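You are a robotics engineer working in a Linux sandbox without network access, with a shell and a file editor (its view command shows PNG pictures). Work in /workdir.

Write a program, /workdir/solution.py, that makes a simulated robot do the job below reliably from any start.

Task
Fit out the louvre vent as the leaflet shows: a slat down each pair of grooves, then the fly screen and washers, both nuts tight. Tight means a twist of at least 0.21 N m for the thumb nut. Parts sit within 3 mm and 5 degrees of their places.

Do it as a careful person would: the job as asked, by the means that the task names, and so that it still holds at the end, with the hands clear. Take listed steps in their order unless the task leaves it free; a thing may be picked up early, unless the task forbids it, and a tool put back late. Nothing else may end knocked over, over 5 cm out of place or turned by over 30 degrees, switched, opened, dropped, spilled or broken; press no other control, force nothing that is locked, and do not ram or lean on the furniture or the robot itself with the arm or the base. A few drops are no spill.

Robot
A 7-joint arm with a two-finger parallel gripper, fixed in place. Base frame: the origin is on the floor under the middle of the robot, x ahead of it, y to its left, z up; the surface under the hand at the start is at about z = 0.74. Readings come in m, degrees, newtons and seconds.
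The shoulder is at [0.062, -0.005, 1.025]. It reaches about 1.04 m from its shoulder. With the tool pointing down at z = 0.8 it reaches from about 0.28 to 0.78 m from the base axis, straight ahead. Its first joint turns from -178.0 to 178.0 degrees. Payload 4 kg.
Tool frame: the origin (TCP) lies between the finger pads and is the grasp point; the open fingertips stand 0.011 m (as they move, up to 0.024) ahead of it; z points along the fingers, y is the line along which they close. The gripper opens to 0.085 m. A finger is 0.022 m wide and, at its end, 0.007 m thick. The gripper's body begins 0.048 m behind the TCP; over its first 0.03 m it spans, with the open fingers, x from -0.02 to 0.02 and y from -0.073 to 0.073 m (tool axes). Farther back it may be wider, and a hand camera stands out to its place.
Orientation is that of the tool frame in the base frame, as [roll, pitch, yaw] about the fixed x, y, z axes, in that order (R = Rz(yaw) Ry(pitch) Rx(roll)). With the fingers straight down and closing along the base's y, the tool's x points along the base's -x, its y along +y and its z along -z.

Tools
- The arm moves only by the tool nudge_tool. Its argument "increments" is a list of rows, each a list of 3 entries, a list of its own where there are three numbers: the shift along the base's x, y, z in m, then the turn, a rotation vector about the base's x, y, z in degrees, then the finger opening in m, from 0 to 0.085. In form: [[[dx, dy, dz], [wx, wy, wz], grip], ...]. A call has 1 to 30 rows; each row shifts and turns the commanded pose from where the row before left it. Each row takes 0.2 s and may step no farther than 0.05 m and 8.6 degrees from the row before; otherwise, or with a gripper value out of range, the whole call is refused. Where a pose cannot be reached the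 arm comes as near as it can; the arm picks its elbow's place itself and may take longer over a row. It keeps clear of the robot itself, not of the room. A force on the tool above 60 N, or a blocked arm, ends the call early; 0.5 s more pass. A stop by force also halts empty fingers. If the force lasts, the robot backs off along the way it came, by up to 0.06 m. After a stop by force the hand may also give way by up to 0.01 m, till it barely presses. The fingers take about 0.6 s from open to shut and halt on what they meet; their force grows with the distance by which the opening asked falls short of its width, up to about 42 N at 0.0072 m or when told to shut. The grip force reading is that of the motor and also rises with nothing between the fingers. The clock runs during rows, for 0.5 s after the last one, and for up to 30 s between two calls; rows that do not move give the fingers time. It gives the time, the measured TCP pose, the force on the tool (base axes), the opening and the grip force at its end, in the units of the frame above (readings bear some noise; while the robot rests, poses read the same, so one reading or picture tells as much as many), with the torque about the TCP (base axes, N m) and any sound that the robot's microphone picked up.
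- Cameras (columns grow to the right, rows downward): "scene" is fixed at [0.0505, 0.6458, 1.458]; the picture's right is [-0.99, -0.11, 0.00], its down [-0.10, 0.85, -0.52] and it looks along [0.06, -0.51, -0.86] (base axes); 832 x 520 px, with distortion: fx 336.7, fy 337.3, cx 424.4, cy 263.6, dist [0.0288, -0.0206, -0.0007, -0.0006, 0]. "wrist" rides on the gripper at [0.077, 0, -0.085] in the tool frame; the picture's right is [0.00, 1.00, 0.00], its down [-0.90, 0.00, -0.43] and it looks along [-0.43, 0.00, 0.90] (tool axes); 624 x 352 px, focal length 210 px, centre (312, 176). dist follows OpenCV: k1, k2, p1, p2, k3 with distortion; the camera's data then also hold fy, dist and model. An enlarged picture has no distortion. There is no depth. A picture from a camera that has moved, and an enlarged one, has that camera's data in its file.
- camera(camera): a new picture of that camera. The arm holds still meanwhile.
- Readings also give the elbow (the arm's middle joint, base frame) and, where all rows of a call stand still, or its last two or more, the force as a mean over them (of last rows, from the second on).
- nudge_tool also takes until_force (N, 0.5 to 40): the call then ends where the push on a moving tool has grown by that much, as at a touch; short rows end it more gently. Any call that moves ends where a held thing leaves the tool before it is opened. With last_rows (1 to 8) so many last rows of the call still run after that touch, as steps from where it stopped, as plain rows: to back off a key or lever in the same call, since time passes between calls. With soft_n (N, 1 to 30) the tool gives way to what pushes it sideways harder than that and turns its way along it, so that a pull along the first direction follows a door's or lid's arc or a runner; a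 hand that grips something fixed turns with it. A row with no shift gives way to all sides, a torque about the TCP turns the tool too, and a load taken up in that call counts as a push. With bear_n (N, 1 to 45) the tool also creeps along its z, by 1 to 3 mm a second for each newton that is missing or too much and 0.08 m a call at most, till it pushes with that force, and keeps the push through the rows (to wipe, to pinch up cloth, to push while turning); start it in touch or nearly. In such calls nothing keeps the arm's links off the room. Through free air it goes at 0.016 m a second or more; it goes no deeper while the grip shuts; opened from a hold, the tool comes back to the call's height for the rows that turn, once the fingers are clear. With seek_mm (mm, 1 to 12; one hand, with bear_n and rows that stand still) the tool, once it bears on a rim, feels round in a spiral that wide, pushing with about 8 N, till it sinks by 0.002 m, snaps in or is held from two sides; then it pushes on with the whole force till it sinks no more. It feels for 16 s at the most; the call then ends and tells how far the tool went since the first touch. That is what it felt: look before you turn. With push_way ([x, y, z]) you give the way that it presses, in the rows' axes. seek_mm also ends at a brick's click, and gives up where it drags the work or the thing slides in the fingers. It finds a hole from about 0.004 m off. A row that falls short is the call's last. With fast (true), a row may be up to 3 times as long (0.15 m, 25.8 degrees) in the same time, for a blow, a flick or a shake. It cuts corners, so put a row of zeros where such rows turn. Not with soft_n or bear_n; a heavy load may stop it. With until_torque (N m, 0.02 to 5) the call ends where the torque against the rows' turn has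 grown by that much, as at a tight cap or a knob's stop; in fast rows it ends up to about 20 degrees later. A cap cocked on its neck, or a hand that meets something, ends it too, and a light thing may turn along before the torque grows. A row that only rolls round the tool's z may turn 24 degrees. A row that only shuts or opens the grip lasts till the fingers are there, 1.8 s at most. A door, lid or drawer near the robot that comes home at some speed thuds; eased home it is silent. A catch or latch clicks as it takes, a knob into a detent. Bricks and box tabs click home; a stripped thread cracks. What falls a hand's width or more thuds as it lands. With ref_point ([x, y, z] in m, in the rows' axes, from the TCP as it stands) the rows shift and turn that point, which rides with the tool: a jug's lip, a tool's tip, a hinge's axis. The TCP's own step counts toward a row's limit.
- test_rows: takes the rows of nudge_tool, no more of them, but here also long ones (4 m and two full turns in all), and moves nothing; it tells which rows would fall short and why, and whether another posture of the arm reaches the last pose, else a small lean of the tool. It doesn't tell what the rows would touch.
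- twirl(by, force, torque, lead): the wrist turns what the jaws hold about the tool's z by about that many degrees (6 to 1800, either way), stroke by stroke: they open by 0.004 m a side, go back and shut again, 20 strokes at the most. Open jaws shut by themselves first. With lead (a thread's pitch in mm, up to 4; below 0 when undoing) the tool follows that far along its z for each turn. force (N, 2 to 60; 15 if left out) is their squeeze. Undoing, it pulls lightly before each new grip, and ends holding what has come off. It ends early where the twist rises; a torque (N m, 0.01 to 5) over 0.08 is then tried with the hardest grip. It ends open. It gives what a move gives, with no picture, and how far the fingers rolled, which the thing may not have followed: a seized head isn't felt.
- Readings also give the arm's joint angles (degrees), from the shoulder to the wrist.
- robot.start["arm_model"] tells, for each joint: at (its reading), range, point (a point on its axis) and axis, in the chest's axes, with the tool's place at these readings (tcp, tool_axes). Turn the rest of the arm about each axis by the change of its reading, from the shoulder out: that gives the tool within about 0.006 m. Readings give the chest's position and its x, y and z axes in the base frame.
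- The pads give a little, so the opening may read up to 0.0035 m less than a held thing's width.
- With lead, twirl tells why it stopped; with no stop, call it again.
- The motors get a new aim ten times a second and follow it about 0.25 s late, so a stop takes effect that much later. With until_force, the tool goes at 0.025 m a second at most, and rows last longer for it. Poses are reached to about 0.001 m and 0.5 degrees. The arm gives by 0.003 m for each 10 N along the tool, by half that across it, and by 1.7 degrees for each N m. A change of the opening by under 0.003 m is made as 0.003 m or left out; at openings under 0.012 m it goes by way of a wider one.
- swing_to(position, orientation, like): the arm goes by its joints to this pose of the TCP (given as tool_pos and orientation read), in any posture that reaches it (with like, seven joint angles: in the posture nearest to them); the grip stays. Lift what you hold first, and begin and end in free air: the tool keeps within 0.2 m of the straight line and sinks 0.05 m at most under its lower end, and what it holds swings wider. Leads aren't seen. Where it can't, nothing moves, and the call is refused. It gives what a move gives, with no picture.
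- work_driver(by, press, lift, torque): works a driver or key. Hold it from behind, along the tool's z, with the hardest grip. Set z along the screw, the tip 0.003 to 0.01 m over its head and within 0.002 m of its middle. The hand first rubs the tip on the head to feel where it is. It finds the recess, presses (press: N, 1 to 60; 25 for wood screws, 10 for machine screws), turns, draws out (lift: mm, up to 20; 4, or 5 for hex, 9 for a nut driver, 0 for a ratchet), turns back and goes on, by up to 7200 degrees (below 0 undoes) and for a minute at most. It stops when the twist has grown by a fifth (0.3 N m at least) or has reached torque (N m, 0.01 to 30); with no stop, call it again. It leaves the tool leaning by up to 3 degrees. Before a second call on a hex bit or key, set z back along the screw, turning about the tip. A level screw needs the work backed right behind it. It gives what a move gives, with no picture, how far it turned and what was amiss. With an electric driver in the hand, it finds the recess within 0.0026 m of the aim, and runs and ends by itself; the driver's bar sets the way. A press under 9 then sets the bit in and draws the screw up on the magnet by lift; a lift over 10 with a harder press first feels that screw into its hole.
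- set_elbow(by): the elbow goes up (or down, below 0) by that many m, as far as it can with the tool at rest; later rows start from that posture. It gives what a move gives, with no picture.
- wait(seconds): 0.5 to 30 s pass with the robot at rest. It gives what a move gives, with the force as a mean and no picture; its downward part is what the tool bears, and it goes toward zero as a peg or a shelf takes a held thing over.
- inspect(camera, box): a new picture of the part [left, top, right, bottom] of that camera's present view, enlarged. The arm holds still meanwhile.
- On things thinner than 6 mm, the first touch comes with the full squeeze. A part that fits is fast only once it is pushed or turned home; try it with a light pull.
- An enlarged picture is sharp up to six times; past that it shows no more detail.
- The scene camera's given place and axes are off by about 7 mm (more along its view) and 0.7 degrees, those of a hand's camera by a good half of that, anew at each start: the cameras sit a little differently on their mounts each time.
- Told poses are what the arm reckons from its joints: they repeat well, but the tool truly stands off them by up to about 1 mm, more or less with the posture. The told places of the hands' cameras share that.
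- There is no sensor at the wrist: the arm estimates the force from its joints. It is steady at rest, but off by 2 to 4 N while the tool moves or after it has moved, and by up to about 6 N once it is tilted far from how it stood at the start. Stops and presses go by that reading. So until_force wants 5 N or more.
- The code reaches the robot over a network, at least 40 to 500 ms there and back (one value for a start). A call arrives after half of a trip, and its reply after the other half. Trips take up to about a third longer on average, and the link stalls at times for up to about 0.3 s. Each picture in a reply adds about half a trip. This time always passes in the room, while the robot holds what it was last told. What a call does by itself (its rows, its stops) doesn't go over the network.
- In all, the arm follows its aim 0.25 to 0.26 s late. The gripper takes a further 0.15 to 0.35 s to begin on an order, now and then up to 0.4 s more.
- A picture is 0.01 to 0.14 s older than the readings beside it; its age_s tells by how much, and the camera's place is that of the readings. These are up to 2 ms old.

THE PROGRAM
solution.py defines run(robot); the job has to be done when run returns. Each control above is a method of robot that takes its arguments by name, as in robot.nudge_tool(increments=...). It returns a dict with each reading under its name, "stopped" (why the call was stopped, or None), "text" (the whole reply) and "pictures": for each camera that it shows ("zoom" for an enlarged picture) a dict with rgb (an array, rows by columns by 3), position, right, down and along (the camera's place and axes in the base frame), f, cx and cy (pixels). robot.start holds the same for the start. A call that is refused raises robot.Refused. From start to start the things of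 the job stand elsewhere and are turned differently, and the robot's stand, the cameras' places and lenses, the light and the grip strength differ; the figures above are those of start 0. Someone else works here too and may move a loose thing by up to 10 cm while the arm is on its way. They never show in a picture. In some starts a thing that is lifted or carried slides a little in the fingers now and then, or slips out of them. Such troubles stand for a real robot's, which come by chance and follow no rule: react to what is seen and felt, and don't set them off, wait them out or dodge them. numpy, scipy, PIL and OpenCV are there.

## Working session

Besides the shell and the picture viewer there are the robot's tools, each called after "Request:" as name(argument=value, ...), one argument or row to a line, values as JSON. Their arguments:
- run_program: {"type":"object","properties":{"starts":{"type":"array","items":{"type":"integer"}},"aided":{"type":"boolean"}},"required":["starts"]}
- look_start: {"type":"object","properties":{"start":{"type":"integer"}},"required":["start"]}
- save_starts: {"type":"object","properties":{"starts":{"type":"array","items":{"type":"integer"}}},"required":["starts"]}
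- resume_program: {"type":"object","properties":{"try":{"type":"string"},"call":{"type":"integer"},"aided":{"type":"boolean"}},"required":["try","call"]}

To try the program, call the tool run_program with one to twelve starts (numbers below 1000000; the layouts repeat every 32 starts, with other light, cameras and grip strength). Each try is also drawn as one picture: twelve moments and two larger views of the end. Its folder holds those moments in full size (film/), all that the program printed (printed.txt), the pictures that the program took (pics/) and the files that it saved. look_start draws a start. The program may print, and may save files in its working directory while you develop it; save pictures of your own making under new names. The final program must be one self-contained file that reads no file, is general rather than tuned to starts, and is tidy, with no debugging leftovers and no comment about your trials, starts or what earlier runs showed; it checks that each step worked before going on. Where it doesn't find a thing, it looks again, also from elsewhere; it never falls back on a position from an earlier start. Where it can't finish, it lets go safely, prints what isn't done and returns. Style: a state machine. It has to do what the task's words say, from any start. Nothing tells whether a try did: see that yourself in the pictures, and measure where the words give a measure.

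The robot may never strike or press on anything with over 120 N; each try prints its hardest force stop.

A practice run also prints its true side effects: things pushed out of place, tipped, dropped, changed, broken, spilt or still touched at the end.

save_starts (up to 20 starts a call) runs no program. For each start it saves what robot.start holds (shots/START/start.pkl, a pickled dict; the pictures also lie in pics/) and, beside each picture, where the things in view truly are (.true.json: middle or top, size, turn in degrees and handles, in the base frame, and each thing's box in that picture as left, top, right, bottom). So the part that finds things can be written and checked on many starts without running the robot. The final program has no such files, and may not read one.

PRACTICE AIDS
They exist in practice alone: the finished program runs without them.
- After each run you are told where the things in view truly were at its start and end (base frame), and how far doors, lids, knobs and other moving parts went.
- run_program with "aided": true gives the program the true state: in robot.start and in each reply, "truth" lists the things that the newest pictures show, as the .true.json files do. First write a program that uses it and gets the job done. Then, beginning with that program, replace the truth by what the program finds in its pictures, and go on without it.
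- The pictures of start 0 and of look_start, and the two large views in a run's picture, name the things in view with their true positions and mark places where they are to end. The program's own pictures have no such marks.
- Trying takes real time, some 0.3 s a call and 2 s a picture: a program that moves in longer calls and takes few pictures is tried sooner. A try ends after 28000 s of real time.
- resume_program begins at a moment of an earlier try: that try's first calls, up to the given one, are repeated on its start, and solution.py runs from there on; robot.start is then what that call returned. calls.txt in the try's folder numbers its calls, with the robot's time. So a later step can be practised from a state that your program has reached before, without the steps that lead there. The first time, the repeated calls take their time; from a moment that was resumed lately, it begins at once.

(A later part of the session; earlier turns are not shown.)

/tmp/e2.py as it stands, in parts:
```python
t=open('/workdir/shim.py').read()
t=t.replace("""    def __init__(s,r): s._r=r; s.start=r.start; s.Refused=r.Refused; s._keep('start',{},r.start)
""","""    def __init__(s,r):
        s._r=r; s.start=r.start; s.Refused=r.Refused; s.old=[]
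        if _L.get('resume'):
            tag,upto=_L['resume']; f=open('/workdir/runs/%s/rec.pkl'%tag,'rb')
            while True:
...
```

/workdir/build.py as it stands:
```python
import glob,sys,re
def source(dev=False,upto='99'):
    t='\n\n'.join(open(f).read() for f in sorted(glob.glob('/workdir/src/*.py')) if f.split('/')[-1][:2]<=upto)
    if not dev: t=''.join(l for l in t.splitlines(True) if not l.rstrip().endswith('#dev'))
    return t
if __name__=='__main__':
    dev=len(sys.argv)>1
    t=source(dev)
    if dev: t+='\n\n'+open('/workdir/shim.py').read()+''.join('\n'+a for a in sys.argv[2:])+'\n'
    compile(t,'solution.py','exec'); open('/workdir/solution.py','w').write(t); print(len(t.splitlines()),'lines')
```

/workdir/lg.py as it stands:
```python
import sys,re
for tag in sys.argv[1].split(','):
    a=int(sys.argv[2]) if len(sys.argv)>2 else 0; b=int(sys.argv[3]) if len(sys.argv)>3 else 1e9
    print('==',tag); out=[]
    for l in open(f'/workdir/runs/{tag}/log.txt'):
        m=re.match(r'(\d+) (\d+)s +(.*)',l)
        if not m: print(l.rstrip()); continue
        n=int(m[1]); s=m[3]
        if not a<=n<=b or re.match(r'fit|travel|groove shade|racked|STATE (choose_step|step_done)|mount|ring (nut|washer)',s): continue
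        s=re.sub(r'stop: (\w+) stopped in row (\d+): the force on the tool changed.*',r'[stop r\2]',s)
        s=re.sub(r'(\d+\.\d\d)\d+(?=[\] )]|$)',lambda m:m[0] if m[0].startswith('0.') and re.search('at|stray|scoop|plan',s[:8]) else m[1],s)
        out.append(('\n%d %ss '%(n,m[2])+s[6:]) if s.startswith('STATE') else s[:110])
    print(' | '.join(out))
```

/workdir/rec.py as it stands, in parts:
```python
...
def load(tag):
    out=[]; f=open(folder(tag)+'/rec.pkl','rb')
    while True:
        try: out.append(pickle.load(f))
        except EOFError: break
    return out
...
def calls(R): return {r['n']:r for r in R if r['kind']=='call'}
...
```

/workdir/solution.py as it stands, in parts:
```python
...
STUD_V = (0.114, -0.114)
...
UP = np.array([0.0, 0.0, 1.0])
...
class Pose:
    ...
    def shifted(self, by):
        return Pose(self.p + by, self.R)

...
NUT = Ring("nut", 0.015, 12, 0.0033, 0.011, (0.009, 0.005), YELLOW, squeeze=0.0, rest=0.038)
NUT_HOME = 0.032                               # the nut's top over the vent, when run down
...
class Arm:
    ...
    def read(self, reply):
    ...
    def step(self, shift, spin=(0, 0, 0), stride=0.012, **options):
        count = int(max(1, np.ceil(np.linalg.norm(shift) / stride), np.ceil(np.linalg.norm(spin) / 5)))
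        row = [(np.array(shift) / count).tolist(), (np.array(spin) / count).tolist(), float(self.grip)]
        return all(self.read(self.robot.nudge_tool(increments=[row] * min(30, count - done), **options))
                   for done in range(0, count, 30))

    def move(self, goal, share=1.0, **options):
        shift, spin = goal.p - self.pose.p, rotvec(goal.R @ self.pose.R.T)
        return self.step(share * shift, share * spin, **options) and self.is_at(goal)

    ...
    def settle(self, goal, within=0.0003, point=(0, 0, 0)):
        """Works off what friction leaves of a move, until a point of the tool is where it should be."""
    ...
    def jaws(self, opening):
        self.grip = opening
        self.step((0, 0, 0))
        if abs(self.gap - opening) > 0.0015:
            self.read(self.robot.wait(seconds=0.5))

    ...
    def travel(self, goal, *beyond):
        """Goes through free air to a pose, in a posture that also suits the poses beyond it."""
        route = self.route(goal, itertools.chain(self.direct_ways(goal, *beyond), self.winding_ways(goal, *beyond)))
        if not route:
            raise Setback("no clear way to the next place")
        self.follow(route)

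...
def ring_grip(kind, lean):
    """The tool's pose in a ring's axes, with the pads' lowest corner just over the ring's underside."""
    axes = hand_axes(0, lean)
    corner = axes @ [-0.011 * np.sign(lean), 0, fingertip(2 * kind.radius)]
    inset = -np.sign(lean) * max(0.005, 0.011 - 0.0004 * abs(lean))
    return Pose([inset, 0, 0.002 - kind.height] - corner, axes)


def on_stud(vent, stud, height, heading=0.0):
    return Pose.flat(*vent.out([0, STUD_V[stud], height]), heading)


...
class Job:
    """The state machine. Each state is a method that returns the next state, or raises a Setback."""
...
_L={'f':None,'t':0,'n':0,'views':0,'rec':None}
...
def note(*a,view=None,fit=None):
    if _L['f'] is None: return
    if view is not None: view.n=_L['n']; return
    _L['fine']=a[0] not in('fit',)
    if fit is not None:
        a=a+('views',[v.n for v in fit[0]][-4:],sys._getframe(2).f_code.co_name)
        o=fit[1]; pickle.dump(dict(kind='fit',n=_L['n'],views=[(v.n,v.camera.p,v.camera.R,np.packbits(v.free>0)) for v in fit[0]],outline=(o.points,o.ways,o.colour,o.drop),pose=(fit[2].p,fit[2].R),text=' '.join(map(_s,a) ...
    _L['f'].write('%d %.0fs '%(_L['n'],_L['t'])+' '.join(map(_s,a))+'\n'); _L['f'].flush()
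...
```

Request:
run_program(
  starts=[88,89,90,91,92,93,94,95,96,97,98,99],
  aided=true,
)

```text
start 88: the program ran to its end; ended at 1553 s after 658 calls; force stops 0; side effects: none; picture: runs/028_start88/film.png
truly, at the start (base frame, m): louvre slat middle [0.325, 0.404, 0.775], turned -73.0 degrees; louvre slat middle [0.369, 0.418, 0.775], turned -73.0 degrees; louvre slat middle [0.413, 0.431, 0.775], turned -73.0 degrees; louvre slat middle [0.457, 0.444, 0.775], turned -73.0 degrees; louvre slat middle [0.501, 0.458, 0.775], turned -73.0 degrees; louvre slat middle [0.545, 0.471, 0.775], turned -73.0 degrees; fly screen middle [0.464, -0.27, 0.755], turned -25.0 degrees; rubber washer middle [0.407, -0.047, 0.744], turned 156.0 degrees; rubber washer middle [0.725, -0.038, 0.744], turned -64.0 degrees; thumb nut middle [0.565, -0.049, 0.748], turned -43.0 degrees; thumb nut middle [0.646, -0.051, 0.748], turned -1.0 degrees; louvre frame middle [0.45, 0.15, 0.782], turned -90.0 degrees
truly, at the end (base frame, m): louvre slat middle [0.365, 0.15, 0.77], turned 90.0 degrees; louvre slat middle [0.399, 0.151, 0.77], turned 90.0 degrees; louvre slat middle [0.433, 0.15, 0.77], turned 90.0 degrees; louvre slat middle [0.467, 0.15, 0.77], turned 90.0 degrees; louvre slat middle [0.501, 0.15, 0.77], turned 90.0 degrees; louvre slat middle [0.535, 0.15, 0.77], turned 90.0 degrees; fly screen middle [0.45, 0.15, 0.81], turned -90.0 degrees; rubber washer middle [0.45, 0.036, 0.807], turned -37.0 degrees; rubber washer middle [0.449, 0.264, 0.807], turned -49.0 degrees; thumb nut middle [0.45, 0.036, 0.819], turned 112.0 degrees; thumb nut middle [0.45, 0.264, 0.819], turned -4.0 degrees; louvre frame middle [0.45, 0.15, 0.782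], turned -90.0 degrees; slat rack middle [0.435, 0.438, 0.753], turned -73.0 degrees; leaflet middle [0.746, 0.216, 0.873], turned -87.0 degrees
done: six slats, the fly screen and both washers are in place, and both nuts are tight

start 89: the program ran to its end; ended at 1425 s after 656 calls; force stops 0; side effects: none; picture: runs/028_start89/film.png
truly, at the start (base frame, m): louvre slat middle [0.336, 0.465, 0.775], turned -73.0 degrees; louvre slat middle [0.38, 0.478, 0.775], turned -73.0 degrees; louvre slat middle [0.424, 0.491, 0.775], turned -73.0 degrees; louvre slat middle [0.468, 0.505, 0.775], turned -73.0 degrees; louvre slat middle [0.512, 0.518, 0.775], turned -73.0 degrees; louvre slat middle [0.556, 0.531, 0.775], turned -73.0 degrees; fly screen middle [0.429, -0.125, 0.755], turned 167.0 degrees; rubber washer middle [0.813, -0.142, 0.744], turned -7.0 degrees; rubber washer middle [0.646, -0.039, 0.744], turned 18.0 degrees; thumb nut middle [0.739, -0.011, 0.748], turned 146.0 degrees; thumb nut middle [0.711, -0.138, 0.748], turned 78.0 degrees; louvre frame middle [0.45, 0.2, 0.782], turned -90.0 degrees; slat rack middle [0.446, 0.498, 0.753], turned -73.0 degrees
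truly, at the end (base frame, m): louvre slat middle [0.365, 0.199, 0.77], turned 90.0 degrees; louvre slat middle [0.399, 0.201, 0.77], turned 90.0 degrees; louvre slat middle [0.433, 0.2, 0.77], turned 90.0 degrees; louvre slat middle [0.467, 0.201, 0.77], turned 90.0 degrees; louvre slat middle [0.501, 0.201, 0.77], turned 90.0 degrees; louvre slat middle [0.535, 0.2, 0.77], turned 90.0 degrees; fly screen middle [0.45, 0.199, 0.81], turned 90.0 degrees; rubber washer middle [0.45, 0.086, 0.807], turned 100.0 degrees; thumb nut middle [0.45, 0.314, 0.819], turned 145.0 degrees; thumb nut middle [0.45, 0.086, 0.819], turned 146.0 degrees; louvre frame middle [0.45, 0.2, 0.782], turned -90.0 degrees; slat rack middle [0.447, 0.498, 0.753], turned -73.0 degrees
setback: the part slipped out of the fingers
done: six slats, the fly screen and both washers are in place, and both nuts are tight

start 90: the program ran to its end; ended at 1192 s after 525 calls; force stops 0; side effects: none; picture: runs/028_start90/film.png
truly, at the start (base frame, m): louvre slat middle [0.453, 0.376, 0.775], turned -64.0 degrees; louvre slat middle [0.495, 0.397, 0.775], turned -64.0 degrees; louvre slat middle [0.536, 0.417, 0.775], turned -64.0 degrees; louvre slat middle [0.578, 0.437, 0.775], turned -64.0 degrees; louvre slat middle [0.619, 0.457, 0.775], turned -64.0 degrees; louvre slat middle [0.66, 0.477, 0.775], turned -64.0 degrees; fly screen middle [0.517, -0.214, 0.755], turned -90.0 degrees; rubber washer middle [0.747, -0.005, 0.744], turned 35.0 degrees; rubber washer middle [0.767, 0.076, 0.744], turned 89.0 degrees; thumb nut middle [0.73, -0.304, 0.748], turned 83.0 degrees; thumb nut middle [0.708, -0.105, 0.748], turned -41.0 degrees; louvre frame middle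 [0.55, 0.1, 0.782], turned -90.0 degrees
truly, at the end (base frame, m): louvre slat middle [0.465, 0.1, 0.77], turned 90.0 degrees; louvre slat middle [0.499, 0.1, 0.77], turned 90.0 degrees; louvre slat middle [0.533, 0.1, 0.77], turned 90.0 degrees; louvre slat middle [0.567, 0.1, 0.77], turned 90.0 degrees; louvre slat middle [0.601, 0.1, 0.77], turned 90.0 degrees; louvre slat middle [0.635, 0.101, 0.77], turned 90.0 degrees; fly screen middle [0.55, 0.1, 0.81], turned -90.0 degrees; rubber washer middle [0.549, -0.014, 0.807], turned 112.0 degrees; thumb nut middle [0.55, -0.014, 0.819], turned 175.0 degrees; thumb nut middle [0.55, 0.214, 0.819], turned -88.0 degrees; louvre frame middle [0.55, 0.1, 0.782], turned -90.0 degrees; slat rack middle [0.561, 0.428, 0.753], turned -64.0 degrees; leaflet middle [0.904, 0.069, 0.873], turned -93.0 degrees
done: six slats, the fly screen and both washers are in place, and both nuts are tight

start 91: the program ran to its end; ended at 1186 s after 548 calls; force stops 0; side effects: none; picture: runs/028_start91/film.png
truly, at the start (base frame, m): louvre slat middle [0.298, 0.438, 0.775], turned -97.0 degrees; louvre slat middle [0.343, 0.433, 0.775], turned -97.0 degrees; louvre slat middle [0.389, 0.427, 0.775], turned -97.0 degrees; louvre slat middle [0.435, 0.421, 0.775], turned -97.0 degrees; louvre slat middle [0.48, 0.416, 0.775], turned -97.0 degrees; louvre slat middle [0.526, 0.41, 0.775], turned -97.0 degrees; fly screen middle [0.37, -0.178, 0.755], turned -75.0 degrees; rubber washer middle [0.578, 0.1, 0.744], turned 171.0 degrees; rubber washer middle [0.55, -0.119, 0.744], turned -4.0 degrees; thumb nut middle [0.572, -0.047, 0.748], turned 95.0 degrees; thumb nut middle [0.604, -0.162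, 0.748], turned -87.0 degrees; louvre frame middle [0.4, 0.15, 0.782], turned -90.0 degrees; leaflet middle [0.752, 0.153, 0.873], turned -94.0 degrees; slat rack middle [0.412, 0.424, 0.753], turned -97.0 degrees
truly, at the end (base frame, m): louvre slat middle [0.315, 0.15, 0.77], turned 90.0 degrees; louvre slat middle [0.349, 0.15, 0.77], turned 90.0 degrees; louvre slat middle [0.383, 0.15, 0.77], turned 90.0 degrees; louvre slat middle [0.417, 0.15, 0.77], turned 90.0 degrees; louvre slat middle [0.451, 0.15, 0.77], turned 90.0 degrees; louvre slat middle [0.485, 0.151, 0.77], turned 90.0 degrees; fly screen middle [0.401, 0.15, 0.81], turned -90.0 degrees; rubber washer middle [0.4, 0.036, 0.807], turned -104.0 degrees; rubber washer middle [0.4, 0.264, 0.807], turned -76.0 degrees; thumb nut middle [0.4, 0.036, 0.819], turned -156.0 degrees; thumb nut middle [0.4, 0.264, 0.819], turned 177.0 degrees; louvre frame middle [0.4, 0.15, 0.782], turned -90.0 degrees; slat rack middle [0.412, 0.424, 0.753], turned -97.0 degrees; leaflet middle [0.752, 0.153, 0.873], turned -94.0 degrees
done: six slats, the fly screen and both washers are in place, and both nuts are tight

start 92: the program ran to its end; ended at 1151 s after 503 calls; force stops 0; side effects: none; picture: runs/028_start92/film.png
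truly, at the start (base frame, m): louvre slat middle [0.333, 0.508, 0.775], turned -84.0 degrees; louvre slat middle [0.379, 0.513, 0.775], turned -84.0 degrees; louvre slat middle [0.425, 0.517, 0.775], turned -84.0 degrees; louvre slat middle [0.47, 0.522, 0.775], turned -84.0 degrees; louvre slat middle [0.516, 0.527, 0.775], turned -84.0 degrees; louvre slat middle [0.562, 0.532, 0.775], turned -84.0 degrees; fly screen middle [0.413, -0.115, 0.755], turned 92.0 degrees; rubber washer middle [0.563, 0.042, 0.744], turned 173.0 degrees; rubber washer middle [0.659, 0.026, 0.744], turned -177.0 degrees; thumb nut middle [0.641, -0.134, 0.748], turned 135.0 degrees; thumb nut middle [0.582, -0.049, 0.748], turned 79.0 degrees; louvre frame middle [0.45, 0.2, 0.782], turned -90.0 degrees; slat rack middle [0.448, 0.52, 0.753], turned -84.0 degrees; leaflet middle [0.805, 0.187, 0.873], turned -91.0 degrees
truly, at the end (base frame, m): louvre slat middle [0.365, 0.199, 0.77], turned 90.0 degrees; louvre slat middle [0.399, 0.201, 0.77], turned 90.0 degrees; louvre slat middle [0.433, 0.199, 0.77], turned 90.0 degrees; louvre slat middle [0.467, 0.201, 0.77], turned 90.0 degrees; louvre slat middle [0.501, 0.2, 0.77], turned 90.0 degrees; louvre slat middle [0.535, 0.2, 0.77], turned 90.0 degrees; fly screen middle [0.451, 0.2, 0.81], turned 90.0 degrees; rubber washer middle [0.45, 0.087, 0.807], turned -9.0 degrees; thumb nut middle [0.45, 0.086, 0.819], turned -155.0 degrees; thumb nut middle [0.45, 0.314, 0.819], turned -45.0 degrees; louvre frame middle [0.45, 0.2, 0.782], turned -90.0 degrees; slat rack middle [0.447, 0.52, 0.753], turned -84.0 degrees; leaflet middle [0.805, 0.187, 0.873], turned -91.0 degrees
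done: six slats, the fly screen and both washers are in place, and both nuts are tight

start 93: the program ran to its end; ended at 1195 s after 548 calls; force stops 0; side effects: none; picture: runs/028_start93/film.png
truly, at the start (base frame, m): louvre slat middle [0.4, 0.568, 0.775], turned -114.0 degrees; louvre slat middle [0.442, 0.549, 0.775], turned -114.0 degrees; louvre slat middle [0.484, 0.53, 0.775], turned -114.0 degrees; louvre slat middle [0.526, 0.511, 0.775], turned -114.0 degrees; louvre slat middle [0.568, 0.492, 0.775], turned -114.0 degrees; louvre slat middle [0.61, 0.474, 0.775], turned -114.0 degrees; fly screen middle [0.447, -0.133, 0.755], turned 179.0 degrees; rubber washer middle [0.618, -0.144, 0.744], turned 82.0 degrees; rubber washer middle [0.664, -0.041, 0.744], turned 164.0 degrees; thumb nut middle [0.641, 0.3, 0.748], turned -134.0 degrees; thumb nut middle [0.663, -0.193, 0.748], turned 26.0 degrees; louvre frame middle [0.45, 0.2, 0.782], turned -90.0 degrees
truly, at the end (base frame, m): louvre slat middle [0.365, 0.2, 0.77], turned 90.0 degrees; louvre slat middle [0.399, 0.2, 0.77], turned 90.0 degrees; louvre slat middle [0.433, 0.2, 0.77], turned 90.0 degrees; louvre slat middle [0.535, 0.2, 0.77], turned 90.0 degrees; louvre slat middle [0.501, 0.199, 0.77], turned 90.0 degrees; louvre slat middle [0.467, 0.2, 0.77], turned 90.0 degrees; fly screen middle [0.449, 0.2, 0.81], turned 90.0 degrees; rubber washer middle [0.45, 0.087, 0.807], turned -179.0 degrees; thumb nut middle [0.45, 0.314, 0.819], turned 114.0 degrees; thumb nut middle [0.45, 0.086, 0.819], turned 118.0 degrees; louvre frame middle [0.45, 0.2, 0.782], turned -90.0 degrees; slat rack middle [0.505, 0.521, 0.753], turned -114.0 degrees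; leaflet middle [0.798, 0.201, 0.873], turned -90.0 degrees
setback: the washer is not where it was
done: six slats, the fly screen and both washers are in place, and both nuts are tight

start 94: the program ran to its end; ended at 1263 s after 590 calls; force stops 0; side effects: none; picture: runs/028_start94/film.png
truly, at the start (base frame, m): louvre slat middle [0.341, 0.515, 0.775], turned -94.0 degrees; louvre slat middle [0.387, 0.511, 0.775], turned -94.0 degrees; louvre slat middle [0.432, 0.508, 0.775], turned -94.0 degrees; louvre slat middle [0.478, 0.504, 0.775], turned -94.0 degrees; louvre slat middle [0.524, 0.501, 0.775], turned -94.0 degrees; louvre slat middle [0.57, 0.497, 0.775], turned -94.0 degrees; fly screen middle [0.4, -0.097, 0.755], turned -86.0 degrees; rubber washer middle [0.638, 0.281, 0.744], turned 12.0 degrees; rubber washer middle [0.577, -0.056, 0.744], turned 105.0 degrees; thumb nut middle [0.589, -0.31, 0.748], turned -112.0 degrees; thumb nut middle [0.686, -0.059, 0.748], turned 85.0 degrees; louvre frame middle [0.45, 0.2, 0.782], turned -90.0 degrees; leaflet middle [0.79, 0.201, 0.873], turned -95.0 degrees
truly, at the end (base frame, m): louvre slat middle [0.399, 0.2, 0.77], turned 90.0 degrees; louvre slat middle [0.433, 0.2, 0.77], turned 90.0 degrees; louvre slat middle [0.501, 0.2, 0.77], turned 90.0 degrees; louvre slat middle [0.467, 0.2, 0.77], turned 90.0 degrees; louvre slat middle [0.535, 0.201, 0.77], turned 90.0 degrees; louvre slat middle [0.365, 0.2, 0.77], turned 90.0 degrees; fly screen middle [0.45, 0.2, 0.81], turned -90.0 degrees; rubber washer middle [0.45, 0.086, 0.807], turned 104.0 degrees; thumb nut middle [0.45, 0.086, 0.819], turned -5.0 degrees; thumb nut middle [0.45, 0.314,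 0.819], turned 108.0 degrees; louvre frame middle [0.45, 0.2, 0.782], turned -90.0 degrees; slat rack middle [0.455, 0.506, 0.753], turned -94.0 degrees; leaflet middle [0.79, 0.201, 0.873], turned -95.0 degrees
setback: the nut is not where it was
done: six slats, the fly screen and both washers are in place, and both nuts are tight

start 95: the program ran to its end; ended at 1265 s after 605 calls; force stops 0; side effects: none; picture: runs/028_start95/film.png
truly, at the start (base frame, m): louvre slat middle [0.294, 0.493, 0.775], turned -91.0 degrees; louvre slat middle [0.34, 0.492, 0.775], turned -91.0 degrees; louvre slat middle [0.386, 0.492, 0.775], turned -91.0 degrees; louvre slat middle [0.432, 0.491, 0.775], turned -91.0 degrees; louvre slat middle [0.478, 0.491, 0.775], turned -91.0 degrees; louvre slat middle [0.524, 0.49, 0.775], turned -91.0 degrees; fly screen middle [0.345, -0.105, 0.755], turned -84.0 degrees; rubber washer middle [0.592, 0.194, 0.744], turned 26.0 degrees; rubber washer middle [0.535, -0.125, 0.744], turned -91.0 degrees; thumb nut middle [0.564, 0.02, 0.748], turned 52.0 degrees; thumb nut middle [0.59, -0.063, 0.748], turned 33.0 degrees; slat rack middle [0.409, 0.492, 0.753], turned -91.0 degrees; louvre frame middle [0.4, 0.2, 0.782], turned -90.0 degrees
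truly, at the end (base frame, m): louvre slat middle [0.315, 0.2, 0.77], turned 90.0 degrees; louvre slat middle [0.349, 0.201, 0.77], turned 90.0 degrees; louvre slat middle [0.383, 0.201, 0.77], turned 90.0 degrees; louvre slat middle [0.417, 0.2, 0.77], turned 90.0 degrees; louvre slat middle [0.451, 0.2, 0.77], turned 90.0 degrees; louvre slat middle [0.485, 0.2, 0.77], turned 90.0 degrees; fly screen middle [0.399, 0.199, 0.81], turned -90.0 degrees; rubber washer middle [0.4, 0.087, 0.807], turned 113.0 degrees; thumb nut middle [0.4, 0.086, 0.819], turned 172.0 degrees; thumb nut middle [0.4, 0.314, 0.819], turned -66.0 degrees; louvre frame middle [0.4, 0.2, 0.782], turned -90.0 degrees; slat rack middle [0.409, 0.491, 0.753], turned -91.0 degrees; leaflet middle [0.764, 0.228, 0.873], turned -91.0 degrees
done: six slats, the fly screen and both washers are in place, and both nuts are tight

start 96: the program ran to its end; ended at 1499 s after 665 calls; force stops 0; side effects: none; picture: runs/028_start96/film.png
truly, at the start (base frame, m): louvre slat middle [0.312, 0.433, 0.775], turned -93.0 degrees; louvre slat middle [0.358, 0.43, 0.775], turned -93.0 degrees; louvre slat middle [0.404, 0.428, 0.775], turned -93.0 degrees; louvre slat middle [0.45, 0.426, 0.775], turned -93.0 degrees; louvre slat middle [0.496, 0.423, 0.775], turned -93.0 degrees; louvre slat middle [0.542, 0.421, 0.775], turned -93.0 degrees; fly screen middle [0.444, -0.16, 0.755], turned -94.0 degrees; rubber washer middle [0.668, -0.256, 0.744], turned 113.0 degrees; rubber washer middle [0.636, 0.091, 0.744], turned 62.0 degrees; thumb nut middle [0.684, -0.162, 0.748], turned -6.0 degrees; thumb nut middle [0.663, -0.037, 0.748], turned -91.0 degrees; slat rack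 middle [0.427, 0.427, 0.753], turned -93.0 degrees; louvre frame middle [0.45, 0.15, 0.782], turned -90.0 degrees
truly, at the end (base frame, m): louvre slat middle [0.365, 0.15, 0.77], turned 90.0 degrees; louvre slat middle [0.399, 0.15, 0.77], turned 90.0 degrees; louvre slat middle [0.433, 0.15, 0.77], turned 90.0 degrees; louvre slat middle [0.467, 0.151, 0.77], turned 90.0 degrees; louvre slat middle [0.501, 0.15, 0.77], turned 90.0 degrees; louvre slat middle [0.535, 0.15, 0.77], turned 90.0 degrees; fly screen middle [0.45, 0.15, 0.81], turned -90.0 degrees; rubber washer middle [0.45, 0.037, 0.807], turned -126.0 degrees; thumb nut middle [0.45, 0.264, 0.819], turned -97.0 degrees; thumb nut middle [0.45, 0.036, 0.819], turned -7.0 degrees; louvre frame middle [0.45, 0.15, 0.782], turned -90.0 degrees; slat rack middle [0.427, 0.427, 0.753], turned -93.0 degrees; leaflet middle [0.78, 0.228, 0.873], turned -86.0 degrees
done: six slats, the fly screen and both washers are in place, and both nuts are tight

start 97: the program ran to its end; ended at 1214 s after 550 calls; force stops 0; side effects: none; picture: runs/028_start97/film.png
truly, at the start (base frame, m): louvre slat middle [0.428, 0.331, 0.775], turned -89.0 degrees; louvre slat middle [0.474, 0.331, 0.775], turned -89.0 degrees; louvre slat middle [0.52, 0.332, 0.775], turned -89.0 degrees; louvre slat middle [0.566, 0.333, 0.775], turned -89.0 degrees; louvre slat middle [0.612, 0.334, 0.775], turned -89.0 degrees; louvre slat middle [0.658, 0.335, 0.775], turned -89.0 degrees; fly screen middle [0.472, -0.271, 0.755], turned -174.0 degrees; rubber washer middle [0.723, 0.014, 0.744], turned -65.0 degrees; rubber washer middle [0.723, -0.098, 0.744], turned -22.0 degrees; thumb nut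 middle [0.646, -0.287, 0.748], turned 137.0 degrees; thumb nut middle [0.721, -0.038, 0.748], turned 56.0 degrees; slat rack middle [0.543, 0.333, 0.753], turned -89.0 degrees; louvre frame middle [0.5, 0.05, 0.782], turned -90.0 degrees
truly, at the end (base frame, m): louvre slat middle [0.449, 0.05, 0.77], turned 90.0 degrees; louvre slat middle [0.415, 0.05, 0.77], turned 90.0 degrees; louvre slat middle [0.483, 0.051, 0.77], turned 90.0 degrees; louvre slat middle [0.517, 0.051, 0.77], turned 90.0 degrees; louvre slat middle [0.551, 0.051, 0.77], turned 90.0 degrees; louvre slat middle [0.585, 0.051, 0.77], turned 90.0 degrees; fly screen middle [0.5, 0.05, 0.81], turned -90.0 degrees; rubber washer middle [0.5, -0.063, 0.807], turned -24.0 degrees; thumb nut middle [0.5, -0.064, 0.819], turned -126.0 degrees; thumb nut middle [0.5, 0.164, 0.819], turned 147.0 degrees; louvre frame middle [0.5, 0.05, 0.782], turned -90.0 degrees; slat rack middle [0.543, 0.333, 0.753], turned -89.0 degrees
done: six slats, the fly screen and both washers are in place, and both nuts are tight

start 98: the program ran to its end; ended at 1260 s after 514 calls; force stops 0; side effects: none; picture: runs/028_start98/film.png
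truly, at the start (base frame, m): louvre slat middle [0.397, 0.421, 0.775], turned -75.0 degrees; louvre slat middle [0.441, 0.433, 0.775], turned -75.0 degrees; louvre slat middle [0.486, 0.445, 0.775], turned -75.0 degrees; louvre slat middle [0.53, 0.457, 0.775], turned -75.0 degrees; louvre slat middle [0.574, 0.469, 0.775], turned -75.0 degrees; louvre slat middle [0.619, 0.481, 0.775], turned -75.0 degrees; fly screen middle [0.456, -0.151, 0.755], turned -85.0 degrees; rubber washer middle [0.721, -0.263, 0.744], turned 11.0 degrees; rubber washer middle [0.697, -0.163, 0.744], turned 28.0 degrees; thumb nut middle [0.753, -0.183, 0.748], turned -40.0 degrees; thumb nut middle [0.653, -0.34, 0.748], turned -112.0 degrees; louvre frame middle [0.5, 0.15, 0.782], turned -90.0 degrees; leaflet middle [0.819, 0.127, 0.873], turned -78.0 degrees
truly, at the end (base frame, m): louvre slat middle [0.415, 0.151, 0.77], turned 90.0 degrees; louvre slat middle [0.449, 0.151, 0.77], turned 90.0 degrees; louvre slat middle [0.483, 0.151, 0.77], turned 90.0 degrees; louvre slat middle [0.517, 0.151, 0.77], turned 90.0 degrees; louvre slat middle [0.551, 0.151, 0.77], turned 90.0 degrees; louvre slat middle [0.585, 0.151, 0.77], turned 90.0 degrees; fly screen middle [0.499, 0.15, 0.81], turned -90.0 degrees; rubber washer middle [0.5, 0.037, 0.807], turned 113.0 degrees; thumb nut middle [0.5, 0.036, 0.819], turned 52.0 degrees; thumb nut middle [0.5, 0.264, 0.819], turned 172.0 degrees; louvre frame middle [0.5, 0.15, 0.782], turned -90.0 degrees; slat rack middle [0.507, 0.451, 0.753], turned -75.0 degrees; leaflet middle [0.819, 0.127, 0.873], turned -78.0 degrees
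done: six slats, the fly screen and both washers are in place, and both nuts are tight

start 99: the program ran to its end; ended at 1218 s after 567 calls; force stops 0; side effects: none; picture: runs/028_start99/film.png
truly, at the start (base frame, m): louvre slat middle [0.345, 0.493, 0.775], turned -97.0 degrees; louvre slat middle [0.391, 0.487, 0.775], turned -97.0 degrees; louvre slat middle [0.437, 0.482, 0.775], turned -97.0 degrees; louvre slat middle [0.482, 0.476, 0.775], turned -97.0 degrees; louvre slat middle [0.528, 0.471, 0.775], turned -97.0 degrees; louvre slat middle [0.574, 0.465, 0.775], turned -97.0 degrees; fly screen middle [0.436, -0.137, 0.755], turned -92.0 degrees; rubber washer middle [0.757, -0.087, 0.744], turned 150.0 degrees; rubber washer middle [0.604, -0.092, 0.744], turned -78.0 degrees; thumb nut middle [0.716, -0.231, 0.748], turned -160.0 degrees; thumb nut middle [0.608, -0.245, 0.748], turned -163.0 degrees; louvre frame middle [0.45, 0.15, 0.782], turned -90.0 degrees
truly, at the end (base frame, m): louvre slat middle [0.365, 0.15, 0.77], turned 90.0 degrees; louvre slat middle [0.399, 0.15, 0.77], turned 90.0 degrees; louvre slat middle [0.433, 0.15, 0.77], turned 90.0 degrees; louvre slat middle [0.467, 0.149, 0.77], turned 90.0 degrees; louvre slat middle [0.501, 0.15, 0.77], turned 90.0 degrees; louvre slat middle [0.535, 0.149, 0.77], turned 90.0 degrees; fly screen middle [0.45, 0.15, 0.81], turned -90.0 degrees; rubber washer middle [0.45, 0.037, 0.807], turned -112.0 degrees; thumb nut middle [0.45, 0.036, 0.819], turned -69.0 degrees; thumb nut middle [0.45, 0.264, 0.819], turned 112.0 degrees; louvre frame middle [0.45, 0.15, 0.782], turned -90.0 degrees; slat rack middle [0.459, 0.479, 0.753], turned -97.0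 degrees; leaflet middle [0.794, 0.26, 0.873], turned -84.0 degrees
done: six slats, the fly screen and both washers are in place, and both nuts are tight
```

```bash
cd /workdir; python - <<'E'
from rec import *
for tag in ['028_start88','028_start89','028_start90','028_start96']:
    C=calls(load(tag))
    for n,c in C.items():
        if c['name']=='twirl' and c['reply']['stopped']:
            print(tag,n,c['reply']['text'][:900].replace('\n',' | ') if tag.endswith('88') else (c['reply'].get('moment'),c['reply']['stopped'],[ (k,v) for k,v in c['reply'].items() if 'roll' in k or 'turn' in k or 'twist' in k])); print()
E
for s in 88 89 96; do python lg.py 028_start$s | grep "square_slat\|SETB\|None" | cut -c1-330; done
```

```text
028_start88 598 time_s: 1277.9 | tool_pos: [0.4494, 0.2648, 0.836] | orientation: [-179.1, 0.2, -71.1] | contact_force: [-0.5, -0.2, 0.1] | mean force: [-0.7, -0.19, 0.12] | moment: [0.01, 0.04, -0.02] | finger_gap: 0.042 | grip_force: 0.0 | joint angles: [49.9, 36.7, 24.0, 100.3, -19.8, 46.2, -87.6] | elbow: [0.228, 0.1899, 1.3609] | chest position: [-0.0002, -0.0002, 1.0247] | chest axes: [[1.0, 0.0, 0.0], [0.0, 1.0, 0.0], [0.0, 0.0, 1.0]] | fingers rolled: 490.0 | strokes: 5 | stopped: the twist at the wrist rose to the torque asked for

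028_start88 651 time_s: 1543.2 | tool_pos: [0.4502, 0.0366, 0.8358] | orientation: [180.0, -1.7, -90.2] | contact_force: [0.4, 0.2, 1.9] | mean force: [0.24, 0.27, 1.75] | moment: [0.06, 0.25, 0.05] | finger_gap: 0.0449 | grip_force: 0.0 | joint angles: [27.6, 30.4, 29.3, 114.7, -20.0, 40.0, -76.3] | elbow: [0.254, 0.0939, 1.3858] | chest position: [-0.0002, -0.0002, 1.0247] | chest axes: [[1.0, 0.0, 0.0], [0.0, 1.0, 0.0], [0.0, 0.0, 1.0]] | fingers rolled: 450.0 | strokes: 6 | stopped: the twist at the wrist rose to the torque asked for

028_start89 603 ([-0.04, -0.06, -0.11], 'the twist at the wrist rose to the torque asked for', [('fingers rolled', 489.0)])

028_start89 648 ([-0.06, -0.2, -0.04], 'the twist at the wrist rose to the torque asked for', [('fingers rolled', 438.0)])

028_start90 479 ([-0.11, -0.38, -0.2], 'the twist at the wrist rose to the torque asked for', [('fingers rolled', 669.0)])

028_start90 518 ([-0.11, -0.32, 0.04], 'the twist at the wrist rose to the torque asked for', [('fingers rolled', 258.0)])

028_start96 616 ([-0.21, -0.28, -0.17], 'the twist at the wrist rose to the torque asked for', [('fingers rolled', 499.0)])

028_start96 657 ([-0.24, -0.07, -0.17], 'the twist at the wrist rose to the torque asked for', [('fingers rolled', 258.0)])

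173 345s square_slat | touch [0.29 0.53 3.46] [-0.40 0.50 0.30] | press [-0.30 -0.19 -2.95] [0.32 -0.35 0.00] [-0.60 -2.70 14.40] | squared [1.48 0.00 -0.25] [0.00 -0.40 0.00] | 
236 462s square_slat | touch [0.04 0.67 4.37] [-0.40 -0.70 1.20] | press [-0.66 0.37 0.93] [-0.00 0.26 -0.07] [-0.20 -1.90 15.20] | squared [2.24 0.00 4.09] [-0.00 0.31 0.00] | 
260 501s square_slat | touch [0.54 0.08 4.33] [0.90 -1.50 1.50] | press [0.54 -0.35 0.10] [0.29 0.21 0.11] [-2.20 -1.90 14.60] | squared [2.19 -0.00 4.10] [0.00 0.53 -0.00] | 
320 616s insert_slat | enter -0.17 0.00 at 4.80 rise -0.30 tip -0.99 [-1.60 -0.80 4.70] | enter -0.17 0.03 at 36.24 rise None tip -0.78 [0.70 -0.40 5.60] | 
330 630s square_slat | touch [-0.10 0.62 3.86] [-0.60 2.00 3.50] | press [-1.21 -0.43 -4.35] [-0.12 -0.31 0.03] [-1.80 1.00 13.70] | squared [2.14 0.00 -0.93] [0.00 -0.16 0.00] | 
60 126s square_slat | touch [0.27 0.47 4.33] [-1.30 -0.30 2.20] | press [-0.13 -0.11 1.71] [0.16 0.56 -0.14] [-2.00 0.10 15.00] | squared [1.15 -0.00 3.52] [-0.00 0.62 0.00] | 
85 160s square_slat | touch [-0.41 0.20 3.60] [0.00 0.80 2.40] | press [-0.63 0.22 3.21] [0.46 0.45 0.26] [-1.20 -0.80 13.60] | squared [1.50 0.00 6.73] [-0.00 1.08 -0.00] | press [-1.42 0.23 -0.69] [0.69 -0.38 0.29] [-2.00 -1.10 14.80] | squared [0.57 0.00 1.44] [-0.00 0.06 -0.00] | 
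128 225s take_slat | stop: nudge_tool stopped in row 5: the held thing left the tool; the commanded pose is now the measured one | SETBACK the part slipped out of the fingers | DROP at [0.3786 0.4842 0.8571] lifted [0.0005 -0.0001 0.0584] carry_slat | 
234 403s square_slat | touch [-0.21 0.79 4.90] [-1.10 -1.10 6.60] | press [-0.52 0.77 2.42] [0.22 0.19 -0.23] [-2.30 -1.80 16.40] | squared [1.58 0.00 5.20] [-0.00 0.37 -0.00] | press [-2.51 0.99 -0.86] [0.55 -0.00 -0.19] [-2.70 -0.70 14.20] | squared [0.39 -0.00 0.61] [0.00 -0.35 0.00] | 
395 677s square_slat | touch [0.56 0.45 2.86] [-0.90 -0.20 1.80] | press [-0.35 0.31 -2.55] [0.54 -0.34 -0.22] [-1.50 -0.10 13.50] | squared [1.27 -0.00 -0.19] [-0.00 -0.36 -0.00] | 
423 725s square_slat | touch [-0.03 0.19 4.58] [-1.20 0.20 4.50] | press [0.06 0.02 -0.35] [0.46 0.23 -0.10] [-0.20 -0.30 14.40] | squared [1.40 0.00 -0.57] [-0.00 -0.13 0.00] | 
118 229s square_slat | touch [-0.10 0.46 3.61] [0.70 0.60 3.10] | press [-0.71 0.40 2.78] [0.24 -0.09 -0.27] [-0.70 1.00 15.60] | squared [1.28 0.00 4.24] [-0.00 -0.38 0.00] | 
175 333s square_slat | touch [0.14 -0.19 3.80] [1.30 1.70 3.00] | press [0.13 0.08 0.14] [0.04 -0.33 -0.03] [0.40 -0.10 14.00] | squared [1.09 0.00 2.49] [-0.00 -0.33 0.00] | 
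244 453s square_slat | touch [-0.17 0.09 2.19] [-0.20 0.20 2.50] | press [-0.58 -0.25 -2.86] [0.50 -0.40 -0.22] [0.70 -0.80 14.90] | squared [1.32 -0.00 -0.18] [-0.00 -0.50 0.00] | 
267 488s square_slat | touch [0.24 0.59 4.28] [-0.40 -1.00 4.90] | press [-0.07 0.08 -0.24] [0.00 -0.33 -0.04] [-0.70 -1.10 14.60] | squared [1.14 0.00 -0.37] [0.00 -0.84 0.00] | 
278 508s square_slat | touch [-1.28 0.22 3.28] [0.40 -1.00 3.50] | press [-1.31 0.22 2.73] [0.20 0.21 0.08] [-0.60 0.00 15.90] | squared [1.59 -0.00 2.37] [0.00 -0.63 0.00] | 
301 544s square_slat | touch [0.27 0.89 2.94] [-0.70 1.50 3.00] | press [0.15 0.13 -0.24] [0.57 -0.15 -0.04] [-0.20 1.30 13.00] | squared [1.44 0.00 2.17] [0.00 -0.78 -0.00] | 
371 665s square_slat | touch [0.24 1.08 3.17] [-0.20 1.30 0.40] | press [-0.36 0.84 1.25] [0.15 -0.13 0.08] [-1.40 -0.70 15.10] | squared [0.88 -0.00 3.55] [0.00 -0.01 0.00] | 
```

```bash
cd /workdir; grep -l "until_torque\|twirl" *.py runs/*/solution.py | head -20; ls runs | head -30; python - <<'E'
from rec import *
C=calls(load('028_start90'))
for n in range(474,484):
    c=C[n]; r=c['reply']
    print(n,c['name'],{k:v for k,v in c['kw'].items() if k!='increments'},r.get('moment'),r.get('orientation'),r.get('fingers rolled'),r.get('strokes'),r.get('stopped'))
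print([t for t in C[479]['reply']['truth'] if 'nut' in t['name']])
E
```

```text
solution.py
runs/006_start0/solution.py
runs/008_start0/solution.py
runs/009_start0/solution.py
runs/010_start0/solution.py
runs/011_start0/solution.py
runs/011_start1/solution.py
runs/012_start0/solution.py
runs/012_start1/solution.py
runs/012_start10/solution.py
runs/012_start2/solution.py
runs/012_start3/solution.py
runs/012_start6/solution.py
runs/013_start11/solution.py
runs/013_start12/solution.py
runs/013_start13/solution.py
runs/013_start14/solution.py
runs/013_start15/solution.py
runs/013_start3/solution.py
runs/013_start4/solution.py
003_start0
004_start0
005_start0
006_start0
007_start0
007_start1
007_start10
007_start14
007_start17
007_start20
007_start24
007_start26
007_start29
007_start6
007_start7
007_start8
008_start0
009_start0
010_start0
011_start0
011_start1
012_start0
012_start1
012_start10
012_start2
012_start3
012_start6
013_start11
013_start12
013_start13
474 nudge_tool {} [-0.1, 0.01, -0.04] [-179.9, 0.1, -89.9] None None None
475 nudge_tool {} [-0.14, -0.17, -0.09] [179.8, -0.3, -89.9] None None None
476 nudge_tool {} [0.05, -0.29, -0.18] [-179.9, 0.1, -89.9] None None None
477 twirl {'by': 1800, 'lead': 1.0, 'torque': 0.3} [0.22, -0.09, -0.19] [-180.0, 0.1, -169.9] 800.0 5 None
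478 twirl {'by': 1800, 'lead': 1.0, 'torque': 0.3} [0.02, -0.06, -0.18] [-179.7, -0.6, -170.3] 720.0 5 None
479 twirl {'by': 1800, 'lead': 1.0, 'torque': 0.3} [-0.11, -0.38, -0.2] [179.3, 0.3, -65.0] 669.0 6 the twist at the wrist rose to the torque asked for
480 nudge_tool {} [-0.09, -0.4, -0.21] [179.3, 0.3, -65.0] None None None
481 nudge_tool {} [0.02, -0.19, -0.31] [179.3, 0.2, -65.0] None None None
482 inspect {'camera': 'wrist', 'box': [259, 162, 363, 221]} None None None None None
483 swing_to {'position': [0.6536359949940556, -0.08175741744853968, 0.8667133053793807], 'orientation': [179.69661925471482, -4.469579283236528, -40.5435863542705], 'like': [-1.2913954505498964, 45.90387416710013, 10.0, 71.67741508664824, -5.244114010302171, 59.335086527833425, -29.957818882416593]} [-0.11, -0.24, -0.13] [179.9, -4.5, -40.6] None None None
[{'name': 'thumb nut', 'centre': [0.73, -0.304, 0.748], 'size': [0.03, 0.03, 0.016], 'yaw': 83.0, 'tilt': 0, 'foot_top_z': [0.74, 0.756]}, {'name': 'thumb nut', 'centre': [0.55, 0.214, 0.819], 'size': [0.03, 0.03, 0.016], 'yaw': -88.0, 'tilt': 0, 'foot_top_z': [0.811, 0.827]}]
```

```bash
cd /workdir; ls runs/00[1-6]*; grep -n -B12 -A22 "twirl" runs/006_start0/solution.py | cut -c1-170 | head -90; tail -40 runs/006_start0/printed.txt | cut -c1-200
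```

```text
runs/003_start0:
calls.txt
film
film.png
frame.pkl
frame2.pkl
frame2_wrist.png
frame2z.pkl
frame2z_zoom.png
frame_wrist.png
framescene.pkl
framescene_zoom.png
framez.pkl
framez_zoom.png
leaf.pkl
leaf_wrist.png
leafz0.pkl
leafz0_zoom.png
leafz1.pkl
leafz1_zoom.png
leafz2.pkl
leafz2_zoom.png
leafz3.pkl
leafz3_zoom.png
nuts.pkl
nuts_wrist.png
nutsz.pkl
nutsz_zoom.png
pics
printed.txt
rack.pkl
rack_wrist.png
screen.pkl
screen_wrist.png
screenz.pkl
screenz_zoom.png
solution.py

runs/004_start0:
calls.txt
film
film.png
handle.pkl
handle_wrist.png
handle_z0.pkl
handle_z0_zoom.png
leaf.pkl
leaf_wrist.png
leaf_z0.pkl
leaf_z0_zoom.png
leaf_z1.pkl
leaf_z1_zoom.png
leaf_z2.pkl
leaf_z2_zoom.png
leaf_z3.pkl
leaf_z3_zoom.png
over.pkl
over_wrist.png
pics
printed.txt
rack.pkl
rack_wrist.png
rack_z0.pkl
rack_z0_zoom.png
solution.py
top1.pkl
top1_wrist.png
top1_z0.pkl
top1_z0_zoom.png
top1_z1.pkl
top1_z1_zoom.png
top2.pkl
top2_wrist.png
top2_z0.pkl
top2_z0_zoom.png
top2_z1.pkl
top2_z1_zoom.png
wall.pkl
wall_wrist.png
wall_z0.pkl
wall_z0_zoom.png
wall_z1.pkl
wall_z1_zoom.png
wall_z2.pkl
wall_z2_zoom.png
wall_z3.pkl
wall_z3_zoom.png
wallb.pkl
wallb_wrist.png
wallb_z0.pkl
wallb_z0_zoom.png
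wallb_z1.pkl
wallb_z1_zoom.png
wallb_z2.pkl
wallb_z2_zoom.png
wallb_z3.pkl
wallb_z3_zoom.png

runs/005_start0:
calls.txt
film
film.png
i0.pkl
i0_wrist.png
i0_z0.pkl
i0_z0_zoom.png
i1.pkl
i1_wrist.png
i1_z0.pkl
i1_z0_zoom.png
i2.pkl
i2_wrist.png
i2_z0.pkl
i2_z0_zoom.png
i3.pkl
i3_wrist.png
pics
printed.txt
r0.pkl
r0_wrist.png
r1.pkl
r1_wrist.png
r2.pkl
r2_wrist.png
r3.pkl
r3_wrist.png
r3_z0.pkl
r3_z0_zoom.png
r3_z1.pkl
r3_z1_zoom.png
solution.py

runs/006_start0:
calls.txt
film
film.png
nut0.pkl
nut0_wrist.png
nut1.pkl
nut1_wrist.png
nut1_z0.pkl
nut1_z0_zoom.png
nut2.pkl
nut2_wrist.png
nut2_z0.pkl
nut2_z0_zoom.png
nut3.pkl
nut3_wrist.png
nut3_z0.pkl
nut3_z0_zoom.png
pics
printed.txt
s0.pkl
s0_wrist.png
s1.pkl
s1_wrist.png
s2.pkl
s2_wrist.png
s3.pkl
s3_wrist.png
s4.pkl
s4_wrist.png
s5.pkl
s5_wrist.png
solution.py
tw0.pkl
tw0_wrist.png
tw0_z0.pkl
tw0_z0_zoom.png
tw1.pkl
tw1_wrist.png
tw1_z0.pkl
tw1_z0_zoom.png
tw2.pkl
tw2_wrist.png
tw2_z0.pkl
tw2_z0_zoom.png
tw3.pkl
tw3_wrist.png
tw3_z0.pkl
tw3_z0_zoom.png
tw4.pkl
tw4_wrist.png
tw4_z0.pkl
tw4_z0_zoom.png
tw5.pkl
tw5_wrist.png
tw5_z0.pkl
tw5_z0_zoom.png
up.pkl
up_wrist.png
washer0.pkl
washer0_wrist.png
washer1.pkl
washer1_wrist.png
washer1_z0.pkl
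washer1_z0_zoom.png
washer2.pkl
washer2_wrist.png
washer2_z0.pkl
washer2_z0_zoom.png
washer3.pkl
washer3_wrist.png
washer3_z0.pkl
washer3_z0_zoom.png
washer4.pkl
washer4_wrist.png
washer4_z0.pkl
washer4_z0_zoom.png
64-    a.go(a.p,R,grip=0.035); a.go(p+[0,0,0.08],R); tr(shot('s5'),'screen')
65-    R=Rz(-90)@DOWN
66-    for nm,src,h in (('washer',[0.6672,-0.2553],0.008),('nut',[0.6834,-0.1616],0.016)):
67-        a.go([src[0],src[1],0.88],R,grip=0.045); p=np.array([src[0],src[1],0.7665]); settle(p,R); shot(nm+'0')
68-        a.go(p,R,grip=0.0195 if nm=='washer' else 0.0); rep('grip',p,R); shot(nm+'1',[[260,150,364,250]])
69-        a.go(p+[0,0,0.12],R); rep('lift')
70-        p=np.array([0.4492,0.1503-0.114,0.885]); a.go(p,R); p[2]=0.7665+0.085+0.003; settle(p,R); tr(shot(nm+'2',[[260,150,364,250]]),nm)
71-        p[2]=0.7665+0.060; a.go(p,R,step=0.003,until_force=6); rep('down',p,R); tr(shot(nm+'3',[[260,150,364,250]]),nm)
72-        if nm=='washer':
73-            a.go(a.p,R,grip=0.035); a.go(p+[0,0,0.06],R); tr(shot(nm+'4',[[260,100,364,200]]),nm)
74-        else:
75-            for i in range(6):
76:                a.last=robot.twirl(by=360 if i==0 else 1800,lead=1.0,torque=0.3); rep('twirl'); print(a.last['text']); tr(shot(f'tw{i}',[[260,150,364,250]]),nm)
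chest position: [0.0002, 0.0, 1.0249]
chest axes: [[1.0, 0.0, 0.0], [0.0, 1.0, 0.0], [0.0, 0.0, 1.0]]
fingers rolled: 71.0
strokes: 3
stopped: the twist at the wrist rose to the torque asked for
    [([0.45, 0.036, 0.819], -37.0, 0), ([0.663, -0.037, 0.748], -91.0, 0)]
twirl 298.9 [0.4494, 0.0361, 0.8354]  F [-0.1, 1.1, -0.2] gap 0.0418 0.0 [27.6, 30.6, 31.2, 115.0, -23.8, 40.7, -86.3] the twist at the wrist rose to
time_s: 298.9
tool_pos: [0.4494, 0.0361, 0.8354]
orientation: [180.0, -0.1, -104.8]
contact_force: [-0.1, 1.1, -0.2]
mean force: [-0.42, 0.89, -0.21]
moment: [-0.36, -0.28, 0.07]
finger_gap: 0.0418
grip_force: 0.0
joint angles: [27.6, 30.6, 31.2, 115.0, -23.8, 40.7, -86.3]
elbow: [0.255, 0.0951, 1.3851]
chest position: [0.0002, 0.0, 1.0249]
chest axes: [[1.0, 0.0, 0.0], [0.0, 1.0, 0.0], [0.0, 0.0, 1.0]]
fingers rolled: 1.0
strokes: 2
stopped: the twist at the wrist rose to the torque asked for
    [([0.45, 0.036, 0.819], -38.0, 0), ([0.663, -0.037, 0.748], -91.0, 0)]
twirl 312.2 [0.4495, 0.0361, 0.8354]  F [0.1, 1.1, -0.2] gap 0.0418 0.0 [27.7, 30.7, 31.4, 115.0, -24.0, 40.7, -87.0] the twist at the wrist rose to
time_s: 312.2
tool_pos: [0.4495, 0.0361, 0.8354]
orientation: [179.9, -0.1, -105.6]
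contact_force: [0.1, 1.1, -0.2]
mean force: [0.1, 0.62, 0.11]
moment: [-0.23, -0.12, -0.2]
finger_gap: 0.0418
grip_force: 0.0
joint angles: [27.7, 30.7, 31.4, 115.0, -24.0, 40.7, -87.0]
elbow: [0.2562, 0.0959, 1.385]
chest position: [0.0002, 0.0, 1.0249]
chest axes: [[1.0, 0.0, 0.0], [0.0, 1.0, 0.0], [0.0, 0.0, 1.0]]
fingers rolled: 1.0
strokes: 2
stopped: the twist at the wrist rose to the torque asked for
    [([0.45, 0.036, 0.819], -39.0, 0), ([0.663, -0.037, 0.748], -91.0, 0)]
```

```bash
cd /workdir; cat > exp_torque.py <<'E'
_L['skip']=1
_tn=Job.tighten_nut
def tighten_nut(job):
    arm=job.arm; stud=next(i for i in (0,1) if job.nuts_on[i] and not job.nuts_tight[i])
    out=_tn(job)
    P=on_stud(job.vent,stud,NUT_HOME,job.vent.yaw-90*np.sign(STUD_V[stud]))*ring_grip(NUT,0)
    arm.travel(P.shifted(0.04*UP),P); arm.move(P,until_force=8); arm.settle(P)
    def go(d,g,tag,k):
        o=[]
        for i in range(k):
            r=arm.robot.nudge_tool(increments=[[[0,0,0],[0,0,d],g]]); arm.read(r)
            t=[t for t in r.get('truth',[]) if t['name']=='thumb nut' and np.linalg.norm(np.array(t['centre'][:2])-P.p[:2])<0.01]
            o.append('%.0f/%s:%.2f'%(r['orientation'][2],'%.0f'%t[0]['yaw'] if t else '?',r['moment'][2]))
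        note('EXP',tag,' '.join(o))
    go(-3,0.044,'free-',6); go(3,0.044,'free+',6); go(-3,0.044,'free-',3)
    arm.jaws(0.0); go(-1,0.0,'on',10); go(8,0.0,'undo',16); go(-8,0.0,'redo',10); go(-4,0.0,'redo',20)
    arm.jaws(0.044); arm.step(0.04*UP)
    return out
Job.tighten_nut=tighten_nut
E
python build.py dev "$(cat exp_torque.py)"; tail -3 solution.py
```

```text
2045 lines
    arm.jaws(0.044); arm.step(0.04*UP)
    return out
Job.tighten_nut=tighten_nut
```

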